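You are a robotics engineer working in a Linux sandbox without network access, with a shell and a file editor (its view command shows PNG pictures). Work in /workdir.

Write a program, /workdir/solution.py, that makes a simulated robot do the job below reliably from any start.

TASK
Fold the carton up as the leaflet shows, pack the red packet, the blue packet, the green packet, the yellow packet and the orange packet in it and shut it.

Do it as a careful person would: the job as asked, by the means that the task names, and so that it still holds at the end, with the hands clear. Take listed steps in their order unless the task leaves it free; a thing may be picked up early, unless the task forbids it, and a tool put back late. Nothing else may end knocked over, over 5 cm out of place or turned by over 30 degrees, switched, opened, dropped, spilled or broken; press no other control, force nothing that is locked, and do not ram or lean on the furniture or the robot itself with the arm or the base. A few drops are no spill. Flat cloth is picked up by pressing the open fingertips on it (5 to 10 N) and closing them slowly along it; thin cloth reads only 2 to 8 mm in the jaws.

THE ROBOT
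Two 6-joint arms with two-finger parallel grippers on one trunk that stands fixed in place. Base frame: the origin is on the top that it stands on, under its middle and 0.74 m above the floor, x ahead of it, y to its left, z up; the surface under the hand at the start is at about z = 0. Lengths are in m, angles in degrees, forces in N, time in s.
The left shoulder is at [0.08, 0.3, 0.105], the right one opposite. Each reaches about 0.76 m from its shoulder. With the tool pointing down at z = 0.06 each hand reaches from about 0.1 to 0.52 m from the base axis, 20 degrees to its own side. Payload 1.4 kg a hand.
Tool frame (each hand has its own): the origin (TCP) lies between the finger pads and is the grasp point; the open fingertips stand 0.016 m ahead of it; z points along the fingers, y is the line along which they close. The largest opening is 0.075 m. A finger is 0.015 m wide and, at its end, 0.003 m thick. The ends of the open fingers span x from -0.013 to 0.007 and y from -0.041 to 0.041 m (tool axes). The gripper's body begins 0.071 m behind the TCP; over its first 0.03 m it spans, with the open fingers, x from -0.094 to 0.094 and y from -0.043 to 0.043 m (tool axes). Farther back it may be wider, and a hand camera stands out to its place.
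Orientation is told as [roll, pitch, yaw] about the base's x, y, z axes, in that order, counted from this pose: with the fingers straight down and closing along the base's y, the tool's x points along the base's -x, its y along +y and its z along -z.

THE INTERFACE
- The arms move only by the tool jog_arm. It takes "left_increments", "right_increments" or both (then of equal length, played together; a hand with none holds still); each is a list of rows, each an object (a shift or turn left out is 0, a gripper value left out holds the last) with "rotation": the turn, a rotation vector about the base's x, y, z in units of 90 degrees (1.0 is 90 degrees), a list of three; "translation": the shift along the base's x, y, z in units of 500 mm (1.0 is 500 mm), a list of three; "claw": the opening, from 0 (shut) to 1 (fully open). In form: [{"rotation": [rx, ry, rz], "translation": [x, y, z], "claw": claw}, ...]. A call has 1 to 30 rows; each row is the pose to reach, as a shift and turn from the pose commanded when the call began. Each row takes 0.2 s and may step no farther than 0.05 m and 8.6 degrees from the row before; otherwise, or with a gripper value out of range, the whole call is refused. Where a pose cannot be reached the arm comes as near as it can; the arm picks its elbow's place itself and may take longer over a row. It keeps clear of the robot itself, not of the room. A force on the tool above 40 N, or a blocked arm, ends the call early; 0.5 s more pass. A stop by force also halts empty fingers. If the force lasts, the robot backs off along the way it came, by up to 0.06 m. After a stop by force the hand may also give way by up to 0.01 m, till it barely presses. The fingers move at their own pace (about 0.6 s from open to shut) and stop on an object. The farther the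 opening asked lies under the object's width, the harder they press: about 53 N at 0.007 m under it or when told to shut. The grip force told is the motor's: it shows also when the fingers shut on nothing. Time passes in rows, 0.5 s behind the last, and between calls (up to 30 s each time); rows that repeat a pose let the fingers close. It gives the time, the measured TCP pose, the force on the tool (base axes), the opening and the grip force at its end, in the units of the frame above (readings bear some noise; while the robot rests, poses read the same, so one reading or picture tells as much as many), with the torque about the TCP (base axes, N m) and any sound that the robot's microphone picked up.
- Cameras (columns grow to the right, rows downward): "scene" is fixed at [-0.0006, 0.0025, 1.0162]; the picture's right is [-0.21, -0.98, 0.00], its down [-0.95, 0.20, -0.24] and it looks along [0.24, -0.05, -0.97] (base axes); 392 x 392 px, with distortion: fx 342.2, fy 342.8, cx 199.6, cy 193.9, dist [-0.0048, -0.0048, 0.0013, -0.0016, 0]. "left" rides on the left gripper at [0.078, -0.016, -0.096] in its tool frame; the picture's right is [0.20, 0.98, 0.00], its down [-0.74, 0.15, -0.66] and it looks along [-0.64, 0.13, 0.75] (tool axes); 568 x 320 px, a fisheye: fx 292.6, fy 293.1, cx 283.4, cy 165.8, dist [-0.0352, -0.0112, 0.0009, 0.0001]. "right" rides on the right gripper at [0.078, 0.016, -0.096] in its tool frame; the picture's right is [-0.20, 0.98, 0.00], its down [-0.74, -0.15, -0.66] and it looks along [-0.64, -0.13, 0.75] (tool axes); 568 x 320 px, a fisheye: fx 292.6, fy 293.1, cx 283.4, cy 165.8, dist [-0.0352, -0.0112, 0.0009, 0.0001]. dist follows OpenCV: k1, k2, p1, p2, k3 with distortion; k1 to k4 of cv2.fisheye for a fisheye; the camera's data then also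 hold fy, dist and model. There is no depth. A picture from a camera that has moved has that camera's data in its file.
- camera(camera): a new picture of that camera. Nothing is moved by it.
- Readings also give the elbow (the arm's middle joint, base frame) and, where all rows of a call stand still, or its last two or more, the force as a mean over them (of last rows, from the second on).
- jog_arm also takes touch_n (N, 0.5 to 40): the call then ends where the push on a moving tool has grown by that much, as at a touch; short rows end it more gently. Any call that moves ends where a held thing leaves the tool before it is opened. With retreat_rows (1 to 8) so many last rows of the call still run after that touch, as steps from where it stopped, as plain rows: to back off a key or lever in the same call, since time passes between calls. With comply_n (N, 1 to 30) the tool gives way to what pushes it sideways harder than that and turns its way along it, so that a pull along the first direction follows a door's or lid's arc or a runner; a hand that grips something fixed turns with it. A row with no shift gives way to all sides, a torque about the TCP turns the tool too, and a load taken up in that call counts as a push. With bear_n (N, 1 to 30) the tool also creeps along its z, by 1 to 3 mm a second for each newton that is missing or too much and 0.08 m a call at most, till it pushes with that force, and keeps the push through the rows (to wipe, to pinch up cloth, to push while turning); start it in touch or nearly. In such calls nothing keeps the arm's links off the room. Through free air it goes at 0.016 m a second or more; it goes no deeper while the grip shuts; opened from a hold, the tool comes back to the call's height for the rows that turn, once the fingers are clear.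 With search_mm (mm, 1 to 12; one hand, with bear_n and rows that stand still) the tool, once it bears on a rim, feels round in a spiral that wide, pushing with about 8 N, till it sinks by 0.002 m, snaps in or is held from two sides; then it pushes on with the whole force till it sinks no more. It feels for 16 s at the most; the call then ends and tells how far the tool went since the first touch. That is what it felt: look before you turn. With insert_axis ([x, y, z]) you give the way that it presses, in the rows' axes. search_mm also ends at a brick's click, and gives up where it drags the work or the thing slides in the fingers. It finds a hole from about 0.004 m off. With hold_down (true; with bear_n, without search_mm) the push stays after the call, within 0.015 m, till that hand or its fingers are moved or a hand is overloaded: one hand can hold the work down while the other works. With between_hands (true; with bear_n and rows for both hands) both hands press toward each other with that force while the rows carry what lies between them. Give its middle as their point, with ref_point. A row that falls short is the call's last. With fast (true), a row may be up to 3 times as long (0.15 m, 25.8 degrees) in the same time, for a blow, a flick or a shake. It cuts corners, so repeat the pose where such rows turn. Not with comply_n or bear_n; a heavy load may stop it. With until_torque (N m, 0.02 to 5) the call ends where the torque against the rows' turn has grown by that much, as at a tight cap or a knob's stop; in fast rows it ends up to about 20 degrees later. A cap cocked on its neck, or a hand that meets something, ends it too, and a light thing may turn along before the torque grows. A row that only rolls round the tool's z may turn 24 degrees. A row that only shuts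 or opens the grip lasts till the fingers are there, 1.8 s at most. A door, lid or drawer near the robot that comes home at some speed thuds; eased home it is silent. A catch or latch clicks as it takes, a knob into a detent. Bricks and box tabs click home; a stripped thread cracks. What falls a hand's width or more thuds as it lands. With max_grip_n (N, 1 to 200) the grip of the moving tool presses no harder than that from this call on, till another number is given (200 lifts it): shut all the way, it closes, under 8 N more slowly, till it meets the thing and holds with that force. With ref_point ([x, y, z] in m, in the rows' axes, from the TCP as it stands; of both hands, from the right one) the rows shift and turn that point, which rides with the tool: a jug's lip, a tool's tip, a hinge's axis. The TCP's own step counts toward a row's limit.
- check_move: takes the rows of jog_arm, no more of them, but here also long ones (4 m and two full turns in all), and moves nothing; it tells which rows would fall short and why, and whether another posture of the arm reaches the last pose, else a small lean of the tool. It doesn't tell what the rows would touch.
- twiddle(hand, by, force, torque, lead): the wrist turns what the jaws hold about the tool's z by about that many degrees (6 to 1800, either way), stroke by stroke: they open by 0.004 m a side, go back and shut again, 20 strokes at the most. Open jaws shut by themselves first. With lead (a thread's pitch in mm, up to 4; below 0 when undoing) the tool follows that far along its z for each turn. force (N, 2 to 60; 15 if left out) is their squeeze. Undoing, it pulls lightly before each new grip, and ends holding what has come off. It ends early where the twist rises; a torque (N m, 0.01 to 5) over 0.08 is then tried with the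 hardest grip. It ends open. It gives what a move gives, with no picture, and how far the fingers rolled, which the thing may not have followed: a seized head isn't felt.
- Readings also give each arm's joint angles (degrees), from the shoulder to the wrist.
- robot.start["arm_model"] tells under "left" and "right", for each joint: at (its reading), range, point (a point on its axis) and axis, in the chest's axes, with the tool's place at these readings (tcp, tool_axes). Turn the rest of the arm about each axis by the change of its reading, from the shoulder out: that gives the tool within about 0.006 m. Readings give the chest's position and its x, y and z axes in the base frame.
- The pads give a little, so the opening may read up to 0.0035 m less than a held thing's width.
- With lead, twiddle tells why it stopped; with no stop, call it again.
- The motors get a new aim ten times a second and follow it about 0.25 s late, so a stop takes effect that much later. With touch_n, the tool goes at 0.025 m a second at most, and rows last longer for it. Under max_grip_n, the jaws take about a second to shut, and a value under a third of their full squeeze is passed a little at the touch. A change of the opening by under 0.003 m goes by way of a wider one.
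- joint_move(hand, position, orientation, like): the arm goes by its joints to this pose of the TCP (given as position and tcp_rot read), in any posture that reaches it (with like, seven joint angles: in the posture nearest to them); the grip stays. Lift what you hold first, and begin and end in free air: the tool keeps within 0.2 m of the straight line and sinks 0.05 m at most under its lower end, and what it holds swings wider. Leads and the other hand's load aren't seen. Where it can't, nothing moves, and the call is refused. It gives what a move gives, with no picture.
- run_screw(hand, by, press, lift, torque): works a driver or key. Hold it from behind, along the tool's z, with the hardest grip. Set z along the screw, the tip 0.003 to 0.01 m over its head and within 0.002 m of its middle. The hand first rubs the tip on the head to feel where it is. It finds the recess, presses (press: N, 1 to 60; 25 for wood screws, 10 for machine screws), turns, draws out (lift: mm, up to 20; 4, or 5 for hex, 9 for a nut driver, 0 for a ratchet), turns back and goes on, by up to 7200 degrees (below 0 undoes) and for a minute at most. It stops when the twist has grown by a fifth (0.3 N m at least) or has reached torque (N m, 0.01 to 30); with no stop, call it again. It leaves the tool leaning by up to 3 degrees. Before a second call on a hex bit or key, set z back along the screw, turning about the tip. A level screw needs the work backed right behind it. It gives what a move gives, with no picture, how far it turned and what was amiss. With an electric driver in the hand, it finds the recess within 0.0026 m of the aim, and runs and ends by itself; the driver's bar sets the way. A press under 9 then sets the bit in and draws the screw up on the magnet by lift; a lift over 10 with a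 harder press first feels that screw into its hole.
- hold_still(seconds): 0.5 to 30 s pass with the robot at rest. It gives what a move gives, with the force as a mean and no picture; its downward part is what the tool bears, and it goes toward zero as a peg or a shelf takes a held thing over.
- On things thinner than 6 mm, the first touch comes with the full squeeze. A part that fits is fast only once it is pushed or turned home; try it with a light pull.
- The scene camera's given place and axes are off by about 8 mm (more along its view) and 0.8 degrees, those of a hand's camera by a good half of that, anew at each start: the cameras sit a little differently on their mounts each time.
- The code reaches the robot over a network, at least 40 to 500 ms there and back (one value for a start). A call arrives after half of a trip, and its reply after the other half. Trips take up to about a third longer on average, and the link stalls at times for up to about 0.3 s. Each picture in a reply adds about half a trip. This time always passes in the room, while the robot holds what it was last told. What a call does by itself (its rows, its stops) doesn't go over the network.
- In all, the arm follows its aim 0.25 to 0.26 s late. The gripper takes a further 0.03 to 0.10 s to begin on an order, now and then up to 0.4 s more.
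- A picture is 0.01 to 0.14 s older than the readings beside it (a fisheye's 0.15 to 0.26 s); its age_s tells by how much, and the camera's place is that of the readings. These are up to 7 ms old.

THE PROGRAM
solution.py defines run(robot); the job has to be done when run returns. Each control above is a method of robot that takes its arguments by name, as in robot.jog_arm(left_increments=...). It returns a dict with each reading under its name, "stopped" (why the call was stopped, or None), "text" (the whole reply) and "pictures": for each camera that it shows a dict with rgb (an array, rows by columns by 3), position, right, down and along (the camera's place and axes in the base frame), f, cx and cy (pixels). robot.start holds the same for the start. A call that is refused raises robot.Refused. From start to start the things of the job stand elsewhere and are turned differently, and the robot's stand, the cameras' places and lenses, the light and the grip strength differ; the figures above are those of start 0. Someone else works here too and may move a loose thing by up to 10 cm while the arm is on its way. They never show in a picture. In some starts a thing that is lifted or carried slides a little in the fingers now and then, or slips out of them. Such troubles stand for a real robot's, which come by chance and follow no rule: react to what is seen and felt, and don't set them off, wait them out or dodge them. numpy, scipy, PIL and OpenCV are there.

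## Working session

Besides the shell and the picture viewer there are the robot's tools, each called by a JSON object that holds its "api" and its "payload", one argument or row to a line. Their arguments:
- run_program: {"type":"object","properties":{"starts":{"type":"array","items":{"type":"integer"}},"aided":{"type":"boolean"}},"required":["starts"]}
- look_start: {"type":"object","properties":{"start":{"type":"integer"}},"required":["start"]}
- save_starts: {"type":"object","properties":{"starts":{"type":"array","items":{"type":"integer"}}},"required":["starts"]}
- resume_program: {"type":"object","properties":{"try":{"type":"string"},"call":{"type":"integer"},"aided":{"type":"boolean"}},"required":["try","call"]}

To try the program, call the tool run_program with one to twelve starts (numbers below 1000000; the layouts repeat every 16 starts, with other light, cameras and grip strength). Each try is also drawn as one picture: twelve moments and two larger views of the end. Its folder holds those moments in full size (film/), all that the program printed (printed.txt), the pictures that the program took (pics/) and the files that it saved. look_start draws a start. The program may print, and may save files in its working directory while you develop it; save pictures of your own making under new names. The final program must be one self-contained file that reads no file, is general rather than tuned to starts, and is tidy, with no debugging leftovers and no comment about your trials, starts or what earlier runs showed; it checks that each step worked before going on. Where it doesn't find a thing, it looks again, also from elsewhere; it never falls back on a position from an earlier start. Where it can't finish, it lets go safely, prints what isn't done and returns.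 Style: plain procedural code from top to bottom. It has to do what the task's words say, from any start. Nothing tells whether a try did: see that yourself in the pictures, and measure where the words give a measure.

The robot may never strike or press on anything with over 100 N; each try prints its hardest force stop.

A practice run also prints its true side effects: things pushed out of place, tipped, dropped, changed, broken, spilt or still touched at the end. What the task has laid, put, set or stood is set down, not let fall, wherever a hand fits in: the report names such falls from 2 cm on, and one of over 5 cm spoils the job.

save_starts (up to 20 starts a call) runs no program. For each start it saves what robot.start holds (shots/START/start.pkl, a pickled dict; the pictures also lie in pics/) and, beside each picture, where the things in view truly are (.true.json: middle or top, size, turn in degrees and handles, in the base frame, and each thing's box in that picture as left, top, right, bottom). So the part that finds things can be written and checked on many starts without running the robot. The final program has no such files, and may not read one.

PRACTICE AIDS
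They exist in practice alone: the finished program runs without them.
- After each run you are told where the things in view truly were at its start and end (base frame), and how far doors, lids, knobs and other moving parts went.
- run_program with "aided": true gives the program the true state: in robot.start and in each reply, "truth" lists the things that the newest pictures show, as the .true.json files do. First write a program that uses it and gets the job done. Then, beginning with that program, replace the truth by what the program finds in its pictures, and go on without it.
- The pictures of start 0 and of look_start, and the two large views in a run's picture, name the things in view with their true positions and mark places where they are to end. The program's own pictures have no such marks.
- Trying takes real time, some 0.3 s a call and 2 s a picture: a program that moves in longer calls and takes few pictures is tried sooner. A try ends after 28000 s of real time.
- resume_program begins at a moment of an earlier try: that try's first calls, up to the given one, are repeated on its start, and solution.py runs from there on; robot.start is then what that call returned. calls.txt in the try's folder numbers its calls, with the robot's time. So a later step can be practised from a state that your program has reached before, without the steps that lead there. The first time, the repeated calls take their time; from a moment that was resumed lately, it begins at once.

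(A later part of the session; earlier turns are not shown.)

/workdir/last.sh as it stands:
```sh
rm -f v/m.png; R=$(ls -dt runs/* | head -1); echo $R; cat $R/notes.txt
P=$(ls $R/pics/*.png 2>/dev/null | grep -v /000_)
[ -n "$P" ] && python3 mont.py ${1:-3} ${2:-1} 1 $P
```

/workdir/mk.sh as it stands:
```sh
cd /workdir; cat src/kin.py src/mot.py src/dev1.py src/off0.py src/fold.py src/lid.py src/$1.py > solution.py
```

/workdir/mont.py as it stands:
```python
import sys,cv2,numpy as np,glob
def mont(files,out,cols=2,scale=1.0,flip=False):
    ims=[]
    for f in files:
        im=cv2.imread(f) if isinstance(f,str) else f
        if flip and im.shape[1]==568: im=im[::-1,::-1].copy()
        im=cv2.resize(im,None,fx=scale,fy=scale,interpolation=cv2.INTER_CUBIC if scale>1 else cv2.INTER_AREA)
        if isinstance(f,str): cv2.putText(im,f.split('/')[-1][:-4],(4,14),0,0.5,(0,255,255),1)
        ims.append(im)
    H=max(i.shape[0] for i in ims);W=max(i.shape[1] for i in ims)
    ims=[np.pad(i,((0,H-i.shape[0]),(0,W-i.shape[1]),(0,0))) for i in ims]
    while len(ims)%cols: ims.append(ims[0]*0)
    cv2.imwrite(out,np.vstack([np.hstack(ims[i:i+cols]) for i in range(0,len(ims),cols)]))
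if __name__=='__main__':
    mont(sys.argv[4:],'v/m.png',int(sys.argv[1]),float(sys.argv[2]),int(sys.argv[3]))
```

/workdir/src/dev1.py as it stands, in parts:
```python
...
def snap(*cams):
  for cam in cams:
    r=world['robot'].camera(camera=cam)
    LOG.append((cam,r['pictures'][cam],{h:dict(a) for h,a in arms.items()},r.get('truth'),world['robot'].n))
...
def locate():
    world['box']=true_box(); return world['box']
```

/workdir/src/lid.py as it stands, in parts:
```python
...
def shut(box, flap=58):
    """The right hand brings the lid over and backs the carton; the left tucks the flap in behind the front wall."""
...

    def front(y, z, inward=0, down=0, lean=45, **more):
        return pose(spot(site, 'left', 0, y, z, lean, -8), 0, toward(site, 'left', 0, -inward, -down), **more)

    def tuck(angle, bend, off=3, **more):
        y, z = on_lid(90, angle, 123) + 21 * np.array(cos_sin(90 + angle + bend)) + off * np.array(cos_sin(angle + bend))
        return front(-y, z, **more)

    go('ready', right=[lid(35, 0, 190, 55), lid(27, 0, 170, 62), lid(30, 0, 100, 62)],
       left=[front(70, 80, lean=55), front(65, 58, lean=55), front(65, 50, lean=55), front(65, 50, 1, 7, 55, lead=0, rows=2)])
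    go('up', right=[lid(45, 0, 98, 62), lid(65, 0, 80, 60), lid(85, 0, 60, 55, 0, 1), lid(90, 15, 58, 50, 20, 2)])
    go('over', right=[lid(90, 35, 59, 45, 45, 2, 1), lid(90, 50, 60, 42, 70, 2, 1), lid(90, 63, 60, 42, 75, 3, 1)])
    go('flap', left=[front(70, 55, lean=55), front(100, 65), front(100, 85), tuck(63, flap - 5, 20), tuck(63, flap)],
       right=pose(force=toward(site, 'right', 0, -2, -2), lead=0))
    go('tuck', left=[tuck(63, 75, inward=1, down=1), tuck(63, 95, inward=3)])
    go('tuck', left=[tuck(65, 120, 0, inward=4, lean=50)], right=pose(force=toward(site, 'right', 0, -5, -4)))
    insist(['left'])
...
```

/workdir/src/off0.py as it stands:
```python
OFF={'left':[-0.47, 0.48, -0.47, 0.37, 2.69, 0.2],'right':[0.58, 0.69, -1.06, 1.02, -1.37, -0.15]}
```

```bash
cd /workdir && sed -i 's/right=\[lid(35, 0, 190, 55), lid(27, 0, 170, 62), lid(30, 0, 100, 62)\]/right=[lid(45, 0, 185, 35), lid(33, 0, 160, 55), lid(24, 0, 145, 62), lid(27, 0, 100, 62)]/' src/lid.py; cat > src/e18.py <<'EOF'
def main():
    shut(locate())
    snap('right','left')
EOF
sh mk.sh e18;  python3 local.py e18 "dict(box=(.261,.02,-89),fold=dict(LS=86,RS=86,RF=88,RB=88,LF=88,LB=88,F=89,T=80,I=99,B=50,LW=89,RW=89,P=62),mu=.4,lay=0)" | grep -E 'NEAR|TROU|ready|shut'
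```

```text
3 ready box=261,20,1,-89,0 B=40 F=90 I=99 LB=88 LF=90 LW=89 LS=89 L=-2 P=62 RB=88 RF=90 RW=89 RS=89 T=80 | l -66,0,50 e-1,0,0 f-2,-1,9 w0 | r 198,1,66 e0,1,2 f3,0,8 w0
15 shut box=260,24,1,-90,0 B=90 F=90 LB=90 LS=90 L=92 P=86 RB=90 RS=90 | r 42,2,27 e2,0,-2 f9,-9,5 w75
```

{"api": "resume_program", "payload": {
  "try": "047_start0",
  "call": 192,
  "aided": true
}}

```text
start 0: the program ran to its end; ended at 522 s after 17 calls; force stops 0; side effects: none; picture: runs/048_start0/film.png
truly, at the start (base frame, m): carton middle [0.17, -0.045, 0.002], turned -119.0 degrees; red packet middle [0.272, 0.208, 0.019], turned 167.0 degrees; carton inside top [0.172, -0.046, 0.003], turned -119.0 degrees; blue packet middle [0.343, 0.248, 0.018], turned 167.0 degrees; green packet middle [0.297, 0.315, 0.019], turned 167.0 degrees; yellow packet middle [0.265, -0.42, 0.018], turned 93.0 degrees; orange packet middle [0.343, -0.375, 0.018], turned 93.0 degrees; left order board middle [0.314, 0.255, 0.005], turned 77.0 degrees; carton lid flap middle [0.391, -0.169, 0.002], turned to 0.0 degrees (shut 90.0, open 0.0); right order board middle [0.304, -0.398, 0.005], turned 3.0 degrees; carton right lid wing middle [0.271, -0.226, 0.002], turned to 0.0 degrees (shut 90.0, open 0.0); carton lid middle [0.322, -0.13, 0.002], turned to -0.0 degrees (shut 90.0, open 0.0); carton right back ear middle [0.19, -0.192, 0.002], turned to 0.0 degrees (shut 90.0, open 0.0); carton back wall middle [0.248, -0.089, 0.002], turned to -0.0 degrees (shut 90.0, open 0.0); carton left lid wing middle [0.377, -0.036, 0.002], turned to 0.0 degrees (shut 90.0, open 0.0); orange t-shirt middle [0.411, 0.579, 0.035], its own corners (two of the hem, then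 the upper outer ends) [[0.383, 0.545, 0.006], [0.394, 0.603, 0.005], [0.379, 0.665, 0.005], [0.448, 0.531, 0.005]], the middle of its top edge [0.427, 0.635, 0.026], 20% lying open
truly, at the end (base frame, m): carton middle [0.268, 0.019, 0.002], turned -177.0 degrees; red packet middle [0.272, 0.208, 0.019], turned 167.0 degrees; carton inside top [0.268, 0.017, 0.003], turned -177.0 degrees; blue packet middle [0.343, 0.248, 0.018], turned 167.0 degrees; green packet middle [0.297, 0.315, 0.019], turned 167.0 degrees; yellow packet middle [0.265, -0.44, 0.018], turned 94.0 degrees; orange packet middle [0.342, -0.395, 0.018], turned 94.0 degrees; carton wall top middle [0.264, 0.083, 0.047], turned to 80.4 degrees (shut 90.0, open 0.0); carton front wall middle [0.264, 0.086, 0.024], turned to 89.4 degrees (shut 90.0, open 0.0); carton inner wall middle [0.265, 0.079, 0.026], turned to 98.5 degrees (shut 90.0, open 0.0); carton back wall middle [0.272, -0.048, 0.024], turned to 87.4 degrees (shut 90.0, open 0.0); carton right front ear middle [0.197, 0.079, 0.024], turned to 89.6 degrees (shut 90.0, open 0.0); carton right back ear middle [0.201, -0.048, 0.024], turned to 89.6 degrees (shut 90.0, open 0.0); carton lid middle [0.268, 0.012, 0.043], turned to 95.4 degrees (shut 90.0, open 0.0); carton right lid wing middle [0.176, 0.009, 0.027], turned to 88.3 degrees (shut 90.0, open 0.0); carton right side middle [0.172, 0.014, 0.024], turned to 89.7 degrees (shut 90.0, open 0.0)
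truly, parts that move: carton lid flap turns from 90 (shut) to 0 (open) degrees: 0 at the start, -8.6 to 111.6 on the way, 84.2 at the end; carton right lid wing turns from 90 (shut) to 0 (open) degrees: 0 at the start, 0 to 88.5 on the way, 88.3 at the end; carton lid turns from 90 (shut) to 0 (open) degrees: -0 at the start, -0.4 to 95.4 on the way, 95.4 at the end; carton right back ear turns from 90 (shut) to 0 (open) degrees: 0 at the start, 0 to 91.6 on the way, 89.6 at the end; carton back wall turns from 90 (shut) to 0 (open) degrees: -0 at the start, -0 to 90.6 on the way, 87.4 at the end; carton left lid wing turns from 90 (shut) to 0 (open) degrees: 0 at the start, 0 to 88.9 on the way, 88.8 at the end; carton wall top turns from 90 (shut) to 0 (open) degrees: 80.3 at the start, 79.9 to 80.4 on the way, 80.4 at the end; carton inner wall turns from 90 (shut) to 0 (open) degrees: 100.2 at the start, 98.5 to 100.2 on the way, 98.5 at the end
```

```bash
cd /workdir && sh last.sh 2
```

```text
runs/048_start0
3 ready box=262,21,2,-89,0 F=91 I=99 LB=88 LW=89 LS=89 P=62 RW=88 RS=89 T=80 | l -67,1,48 e-4,2,-2 f-3,0,8 w0 | r 198,-5,65 e-1,-4,1 f0,-1,2 w0
4 up box=262,20,2,-89,0 B=91 F=90 L=12 RB=90 | r 61,-10,98 e-2,-9,3 f3,-5,0 w20
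5 over box=266,18,2,-86,0 LB=90 L=61 | r 38,-12,54 e-3,-4,3 f4,1,3 w75
6 flap box=267,20,2,-87,0 B=90 F=89 L=60 P=69 | l -61,-7,95 e1,-3,1 f-3,1,4 w0 | r 39,-9,55 e-5,-1,4 f0,0,1 w75
7 tuck box=268,19,2,-87,0 L=63 P=92 | l -53,-7,86 e1,-2,2 f-5,1,2 w0
8 tuck box=268,18,2,-87,0 B=84 LB=89 L=71 P=112 RB=89 | l -44,-7,78 e1,-2,0 f-4,1,3 w0 | r 39,-9,52 e-3,0,1 f4,1,3 w75
9 in B=85 L=77 | l -48,-6,64 e0,-1,0 f-3,-1,2 w0 | r 37,-9,46 e-1,-1,2 f7,-4,2 w75
10 in box=268,19,2,-87,0 B=86 L=83 P=106 | l -52,-8,48 e-1,-2,-3 f-5,-2,-2 w0 | r 34,-9,40 e-3,-1,2 f6,-3,3 w75
11 out box=268,21,2,-87,0 L=84 P=92 | l -88,-4,60 e0,0,0 f2,0,-2 w0 | r 36,-9,38 e-3,0,2 f1,0,5 w75
12 shut box=268,20,2,-87,0 B=89 LB=92 L=94 P=86 RB=92 | r 36,-10,26 e-1,-1,-3 f2,-2,4 w75
13 rest I=98 LB=91 RB=91
14 off box=268,19,2,-87,0 B=87 LB=90 L=95 P=84 RB=90 | r 79,-10,90 e-1,0,0 f-1,0,-2 w75
15 rest
```

View /workdir/v/m.png

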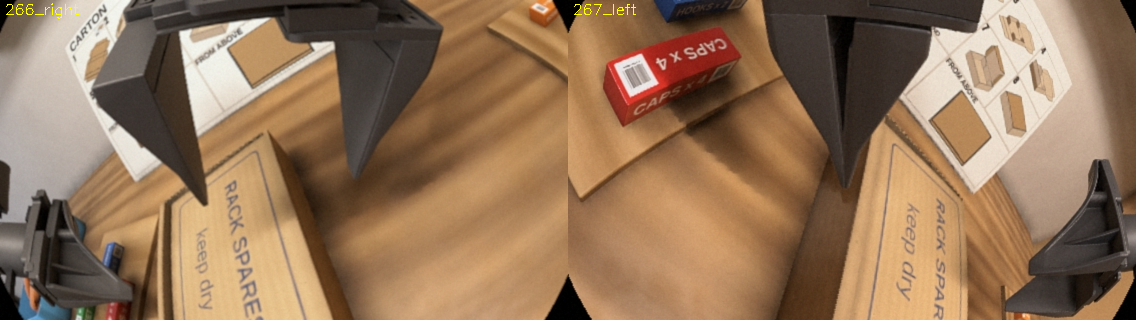

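```bash
cd /workdir && cat t3.py t9.py t11.py; cat mont.py tr.py; grep -n "def polar" -A6 src/dev0.py
```

```text
from dev import *
from scipy.ndimage import gaussian_filter1d
L=[l for l in pickle.load(open('runs/003_start0/log.pkl','rb')) if l[0]=='pic']
L=L[:17]+L[-1:]
K=frame(rz(np.radians(-29.2)),(0.170,-0.0452,0))
half=[[(-161,0),(-161,92),(-118,92)],[(-120,99),(-120,131),(-100,140),(-63,140)],[(-63,141.5),(63,141.5)],[(63,140),(96,140),(114,131),(114,99)],[(114,95),(118,107),(130,119),(152,126),(211,126),(223,92)],[(235,86),(267,76),(267,0)]]
segs=[]
for s in (1,-1):
    for pl in half:
        for a,b in zip(pl,pl[1:]):
            a,b=np.array(a)*(1,s),np.array(b)*(1,s)
            segs.append((a,b,0) if s>0 else (b,a,0))
    for a,b in [((-112,97.3),(-64,97.3)),((64,97.3),(112,97.3)),((-63,96.5),(63,96.5)),((-57,35),(-57,70)),((115,91.8),(222,91.8))]+[((x,0),(x,90)) for x in (-66.5,66.5,111.6,234.7)]:
        segs.append((np.array(a)*(1,s),np.array(b)*(1,s),1))
P=[];D=[];Ty=[]
for a,b,t in segs:
    n=max(1,int(np.linalg.norm(b-a)/4))
    for i in range(n): P.append(np.r_[a+(b-a)*(i+.5)/n,3]/1000);D.append(np.r_[(b-a)/np.linalg.norm(b-a),0]);Ty.append(t)
P=np.array(P);D=np.array(D);Ty=np.array(Ty)
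def prep(pic):
    im=np.log(cv2.GaussianBlur(pic['rgb'].astype(np.float32),(0,0),0.7)+8)
    v=cv2.GaussianBlur(pic['rgb'].astype(np.float32),(0,0),1.5)
    ok=(v[...,0]>1.25*v[...,2]+14).astype(np.uint8)
    ok=cv2.morphologyEx(ok,cv2.MORPH_CLOSE,np.ones((7,7))); ok=cv2.erode(ok,np.ones((7,7)),borderValue=0)
    return im,ok.astype(np.float32)
def fit(pic,C,im,ok,sig=(14,10,7,5,3,2,1.5,1,1)):
    C0=C.copy()
    for s in sig:
        Ci=inverse(C);X=apply(Ci,P);u=project(pic,X);t=project(pic,apply(Ci,P+D*1e-4))-u
        n=np.c_[-t[:,1],t[:,0]];n/=np.linalg.norm(n,axis=1)[:,None]
        o=np.arange(-3*s-4,3*s+4.1,0.5)
        S=u[:,None]+n[:,None]*o[None,:,None]
        I=sample(im,S);V=sample(ok,S)>0.99
        g=I@[-0.3,0.6,0.7]
        st=gaussian_filter1d(g,1.5,axis=1,order=1)*2; st=st-gaussian_filter1d(g,6,axis=1,order=1)*2
        ln=gaussian_filter1d(I.mean(2),3,axis=1,order=2)*8
        r=np.where(Ty[:,None]==0,st,ln); r=np.maximum(r,0)*V
        pk=(r>=np.roll(r,1,1))&(r>np.roll(r,-1,1)); r=pk*r**2/(r**2+0.025**2)
        J=np.stack([((project(pic,X+d)-u)*n).sum(1)/1e-5 for d in [np.cross(e,X)*1e-5 for e in np.eye(3)]+list(np.eye(3)*1e-5)],1)
        x=np.zeros(6)
        E=inverse(C)@C0; e0=np.r_[turn_vector(E[:3,:3]),E[:3,3]]; Wp=np.diag(1/np.r_[[0.06]*3,[0.008]*3]**2)
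        for it in range(4):
            w=r*np.exp(-0.5*((o-(J@x)[:,None])/s)**2); W=w.sum(1); m=(w@o)/(W+1e-9); W=W/(W+0.3)
            x=np.linalg.solve(J.T@(J*W[:,None])/s**2/4+Wp,J.T@(W*m)/s**2/4-Wp@e0)
        C=C@inverse(frame(turn(x[:3]),x[3:]))
    return C,W.sum(),V[:,len(o)//2].sum()
if __name__=='__main__':
  rng=np.random.default_rng(0); ims=[];out=[]
  for l in L:
    pic=l[2];im,ok=prep(pic);C0=inverse(K)@camera_frame(pic)
    res=[fit(pic,C0@frame(turn(rng.normal(0,0.03,3)*(k>0)),rng.normal(0,0.003,3)*(k>0)),im,ok) for k in range(12)]
    C,sc,nv=max(res,key=lambda r:r[1]); 
    E=inverse(C0)@C
    print(l[1],int(sc),nv,np.degrees(turn_vector(E[:3,:3])),E[:3,3]*1000,sum(r[1]>0.95*sc for r in res))
    out.append(C)
    v=pic['rgb'][...,::-1].copy()
    for u in project(pic,apply(inverse(C),P)): cv2.circle(v,tuple(int(round(a)) for a in u),0,(255,0,0),-1)
    ims.append(v)
  mont(ims,'v/m.png',3,flip=True)
  pickle.dump(out,open('v/poses3.pkl','wb'))
  acc=0;ws=0
  for l,C in zip(L,out):
    pic=l[2];im,ok=prep(pic)
    s=3.2;X,Y=np.meshgrid(np.arange(-0.2,0.3,0.001/s),np.arange(.17,-.17,-0.001/s));Q=apply(inverse(C),np.stack([X,Y,X*0+.003],-1))
    u=project(pic,Q);w=sample(cv2.GaussianBlur(cv2.erode(ok,np.ones((9,9)),borderValue=0),(0,0),3),u)**2/np.linalg.norm(Q,axis=-1)**6*C[2,3]
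    acc=acc+sample(pic['rgb'].astype(np.float32),u)*w[...,None];ws=ws+w[...,None]
  a=(acc/(ws+1e-9))[...,::-1].astype(np.uint8).copy()
  cv2.imwrite('v/mos_raw.png',a)
  for x in range(-200,300,10):
    for y in range(-170,170,10): cv2.circle(a,(int(round((x+200)*s)),int(round((170-y)*s))),2 if x%50==0 and y%50==0 else 0,(255,0,0),-1)
  cv2.imwrite('v/mos.png',a)
from dev import *
from scipy.optimize import least_squares
from scipy.ndimage import gaussian_filter1d
def fr(x): return frame(turn(np.radians(x[3:])),np.array(x[:3])/1000)
M={'left':fr([78.2,-16.27,-96.15,-34.35,-27.95,74.67]),'right':fr([78.2,16.27,-96.15,-29.5,-36.25,96.8])}
pics=[(h,pickle.load(open(f'shots/{i}/start.pkl','rb'))['pictures'][h]) for i in range(16) for h in HANDS]
g=np.array([-25,-3,6,39.5,42.5,-8,52,6.,-35])
def poly(g): return np.array([(g[0],37.5,-10),(g[1],37.5,16),(g[2],37.5,16),(g[2],g[3],16),(g[2],g[4],g[5]),(g[2],g[6],-30)])
N=[12,8,2,12,12]
def pts(g):
    p=poly(g);P=[];D=[]
    for s in (1,-1):
        for a,b,n in zip(p,p[1:],N):
            for i in range(n): P.append((a+(b-a)*(i+.5)/n)*(1,s,1));D.append((b-a)*(1,s,1)*s)
    return np.array(P)/1000,np.array(D)/1000
X=np.zeros((32,6))
def cam(h,x): return inverse(frame(turn(np.radians(x[3:]))@M[h][:3,:3],M[h][:3,3]+x[:3]/1000))
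gs=[cv2.GaussianBlur(p['rgb'][...,0].astype(np.float32),(0,0),0.6) for h,p in pics]
for rnd,s in enumerate((30,20,15,10,8,6,4,3,3,3,3)):
    P,D=pts(g);obs=[]
    for (h,pic),x,im in zip(pics,X,gs):
        Ci=cam(h,x);u=project(pic,apply(Ci,P));t=project(pic,apply(Ci,P+D*1e-3))-u
        n=np.c_[-t[:,1],t[:,0]];n/=np.linalg.norm(n,axis=1)[:,None];o=np.arange(-s,s+.1,0.25)
        I=sample(im,u[:,None]+n[:,None]*o[None,:,None]); r=gaussian_filter1d(I,2,axis=1,order=1)*4*float(sys.argv[1])
        k=r.argmax(1);good=r.max(1)>8
        obs.append((good,(u+n*o[k][:,None])[good],n[good]))
    def res(v):
        P,_=pts(v[:9]);XX=v[9:].reshape(-1,6)
        return np.concatenate([((project(pic,apply(cam(h,x),P[gd]))-u)*n).sum(1)/.3 for (h,pic),x,(gd,u,n) in zip(pics,XX,obs)]+[(XX/[3,3,3,.3,.3,.3]).ravel(),(v[:9]-g)*(10 if rnd<3 else 0.01)])
    x0=np.r_[g,X.ravel()]
    r0=res(x0);J=np.stack([(res(x0+e*1e-3)-r0)/1e-3 for e in np.eye(len(x0))],1);dx=0*x0
    for _ in range(10):
        e=r0+J@dx;w=1/(1+(e/s)**2);w[-201:]=1;dx=-np.linalg.solve(J.T@(J*w[:,None]),J.T@(w*r0))
    g=(x0+dx)[:9];X=(x0+dx)[9:].reshape(-1,6)
    print(len(e),np.median(abs(e))*.3,g)
print(X[:6],X.mean(0),X.std(0),X[::2].mean(0),X[1::2].mean(0))
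ims=[]
for (h,pic),x in list(zip(pics,X))[:8]:
    s=2;v=cv2.resize(pic['rgb'][...,::-1],None,fx=s,fy=s,interpolation=cv2.INTER_CUBIC)
    for u in project(pic,apply(cam(h,x),pts(g)[0])): cv2.circle(v,tuple(((u+.5)*s-.5).round().astype(int)),1,(0,255,0),-1)
    ims.append(v[180:520,240:900])
mont(ims,'v/m.png',2)
from dev import *
from t3 import L,K
from scipy.optimize import least_squares
poses=pickle.load(open('v/poses4.pkl','rb'))
def vec(T): return np.r_[T[:3,3]*1000,np.degrees(turn_vector(T[:3,:3]))]
def fr(x): return frame(turn(np.radians(x[3:])),np.array(x[:3])/1000)
M={'left':fr([78.2,-16.27,-96.15,-34.35,-27.95,74.67]),'right':fr([78.2,16.27,-96.15,-29.5,-36.25,96.8])}
X={'left':[ 1.16,-1.52,3.89,0.19,0.16,0.07],'right':[ 6.54,-0.29,-8.02,-0.21,0.25,0.55]}
tp=frame(np.eye(3),(0,0,.016))
for h in HANDS:
    x=np.array(X[h]);Mt=frame(turn(np.radians(x[3:]))@M[h][:3,:3],M[h][:3,3]+x[:3]/1000)
    D=[(joints_for(h,camera_frame(l[2])@inverse(M[h])),K@C) for l,C in zip(L,poses) if l[1]==h]
    def res(x): return np.concatenate([vec(inverse(forward(h,q+np.radians(x[:6])))@C@inverse(tp@fr(x[6:12])@inverse(tp)@Mt))*[1,1,1,3,3,3] for q,C in D]+[x[6:12]*3,x[:6]*.3])
    s=least_squares(res,np.zeros(12));print(h,s.x.round(2).tolist(),s.cost)
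import sys,cv2,numpy as np,glob
def mont(files,out,cols=2,scale=1.0,flip=False):
    ims=[]
    for f in files:
        im=cv2.imread(f) if isinstance(f,str) else f
        if flip and im.shape[1]==568: im=im[::-1,::-1].copy()
        im=cv2.resize(im,None,fx=scale,fy=scale,interpolation=cv2.INTER_CUBIC if scale>1 else cv2.INTER_AREA)
        if isinstance(f,str): cv2.putText(im,f.split('/')[-1][:-4],(4,14),0,0.5,(0,255,255),1)
        ims.append(im)
    H=max(i.shape[0] for i in ims);W=max(i.shape[1] for i in ims)
    ims=[np.pad(i,((0,H-i.shape[0]),(0,W-i.shape[1]),(0,0))) for i in ims]
    while len(ims)%cols: ims.append(ims[0]*0)
    cv2.imwrite(out,np.vstack([np.hstack(ims[i:i+cols]) for i in range(0,len(ims),cols)]))
if __name__=='__main__':
    mont(sys.argv[4:],'v/m.png',int(sys.argv[1]),float(sys.argv[2]),int(sys.argv[3]))
import json,glob,numpy as np
def truth(i):
    T={}
    for f in sorted(glob.glob(f'shots/{i}/pics/*.true.json')):
        for t in json.load(open(f))['things']: T[t['name']]=t
    return T
if __name__=='__main__':
  names={}
  for i in range(16):
    T=truth(i)
    c=T.get('carton')
    print(i,c and (c['centre'],c['size'],c['yaw']), T.get('carton inside'))
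    for n in T:
        if 'packet' in n or 'board' in n: print('    ',n,T[n]['centre'],T[n]['size'],T[n]['yaw'])
        names.setdefault(n,[]).append(i)
  for n in names: print(n,names[n])
5:def polar(h,head,rad,z,pitch=0,lean=0,roll=0):
6-    a=np.radians(head)
7-    return frame(rz(a)@ry(np.radians(pitch))@rx(np.radians(lean))@rz(np.radians(roll))@DOWN,(0.06+rad*np.cos(a),0.3*SIDE[h]+rad*np.sin(a),z))
8-def blend(A,B,t):
9-    return frame(turn(t*turn_vector(B[:3,:3]@A[:3,:3].T))@A[:3,:3],A[:3,3]+t*(B[:3,3]-A[:3,3]))
10-def send(robot,paths,claw={},**kw):
11-    args={}
```

```bash
cd /workdir && python3 mont.py 4 0.8 0 $(for i in 1 2 3 4 5 6 7 9 10 12 13 15; do echo shots/$i/pics/000_scene.png; done)
```

```text
(no output)
```

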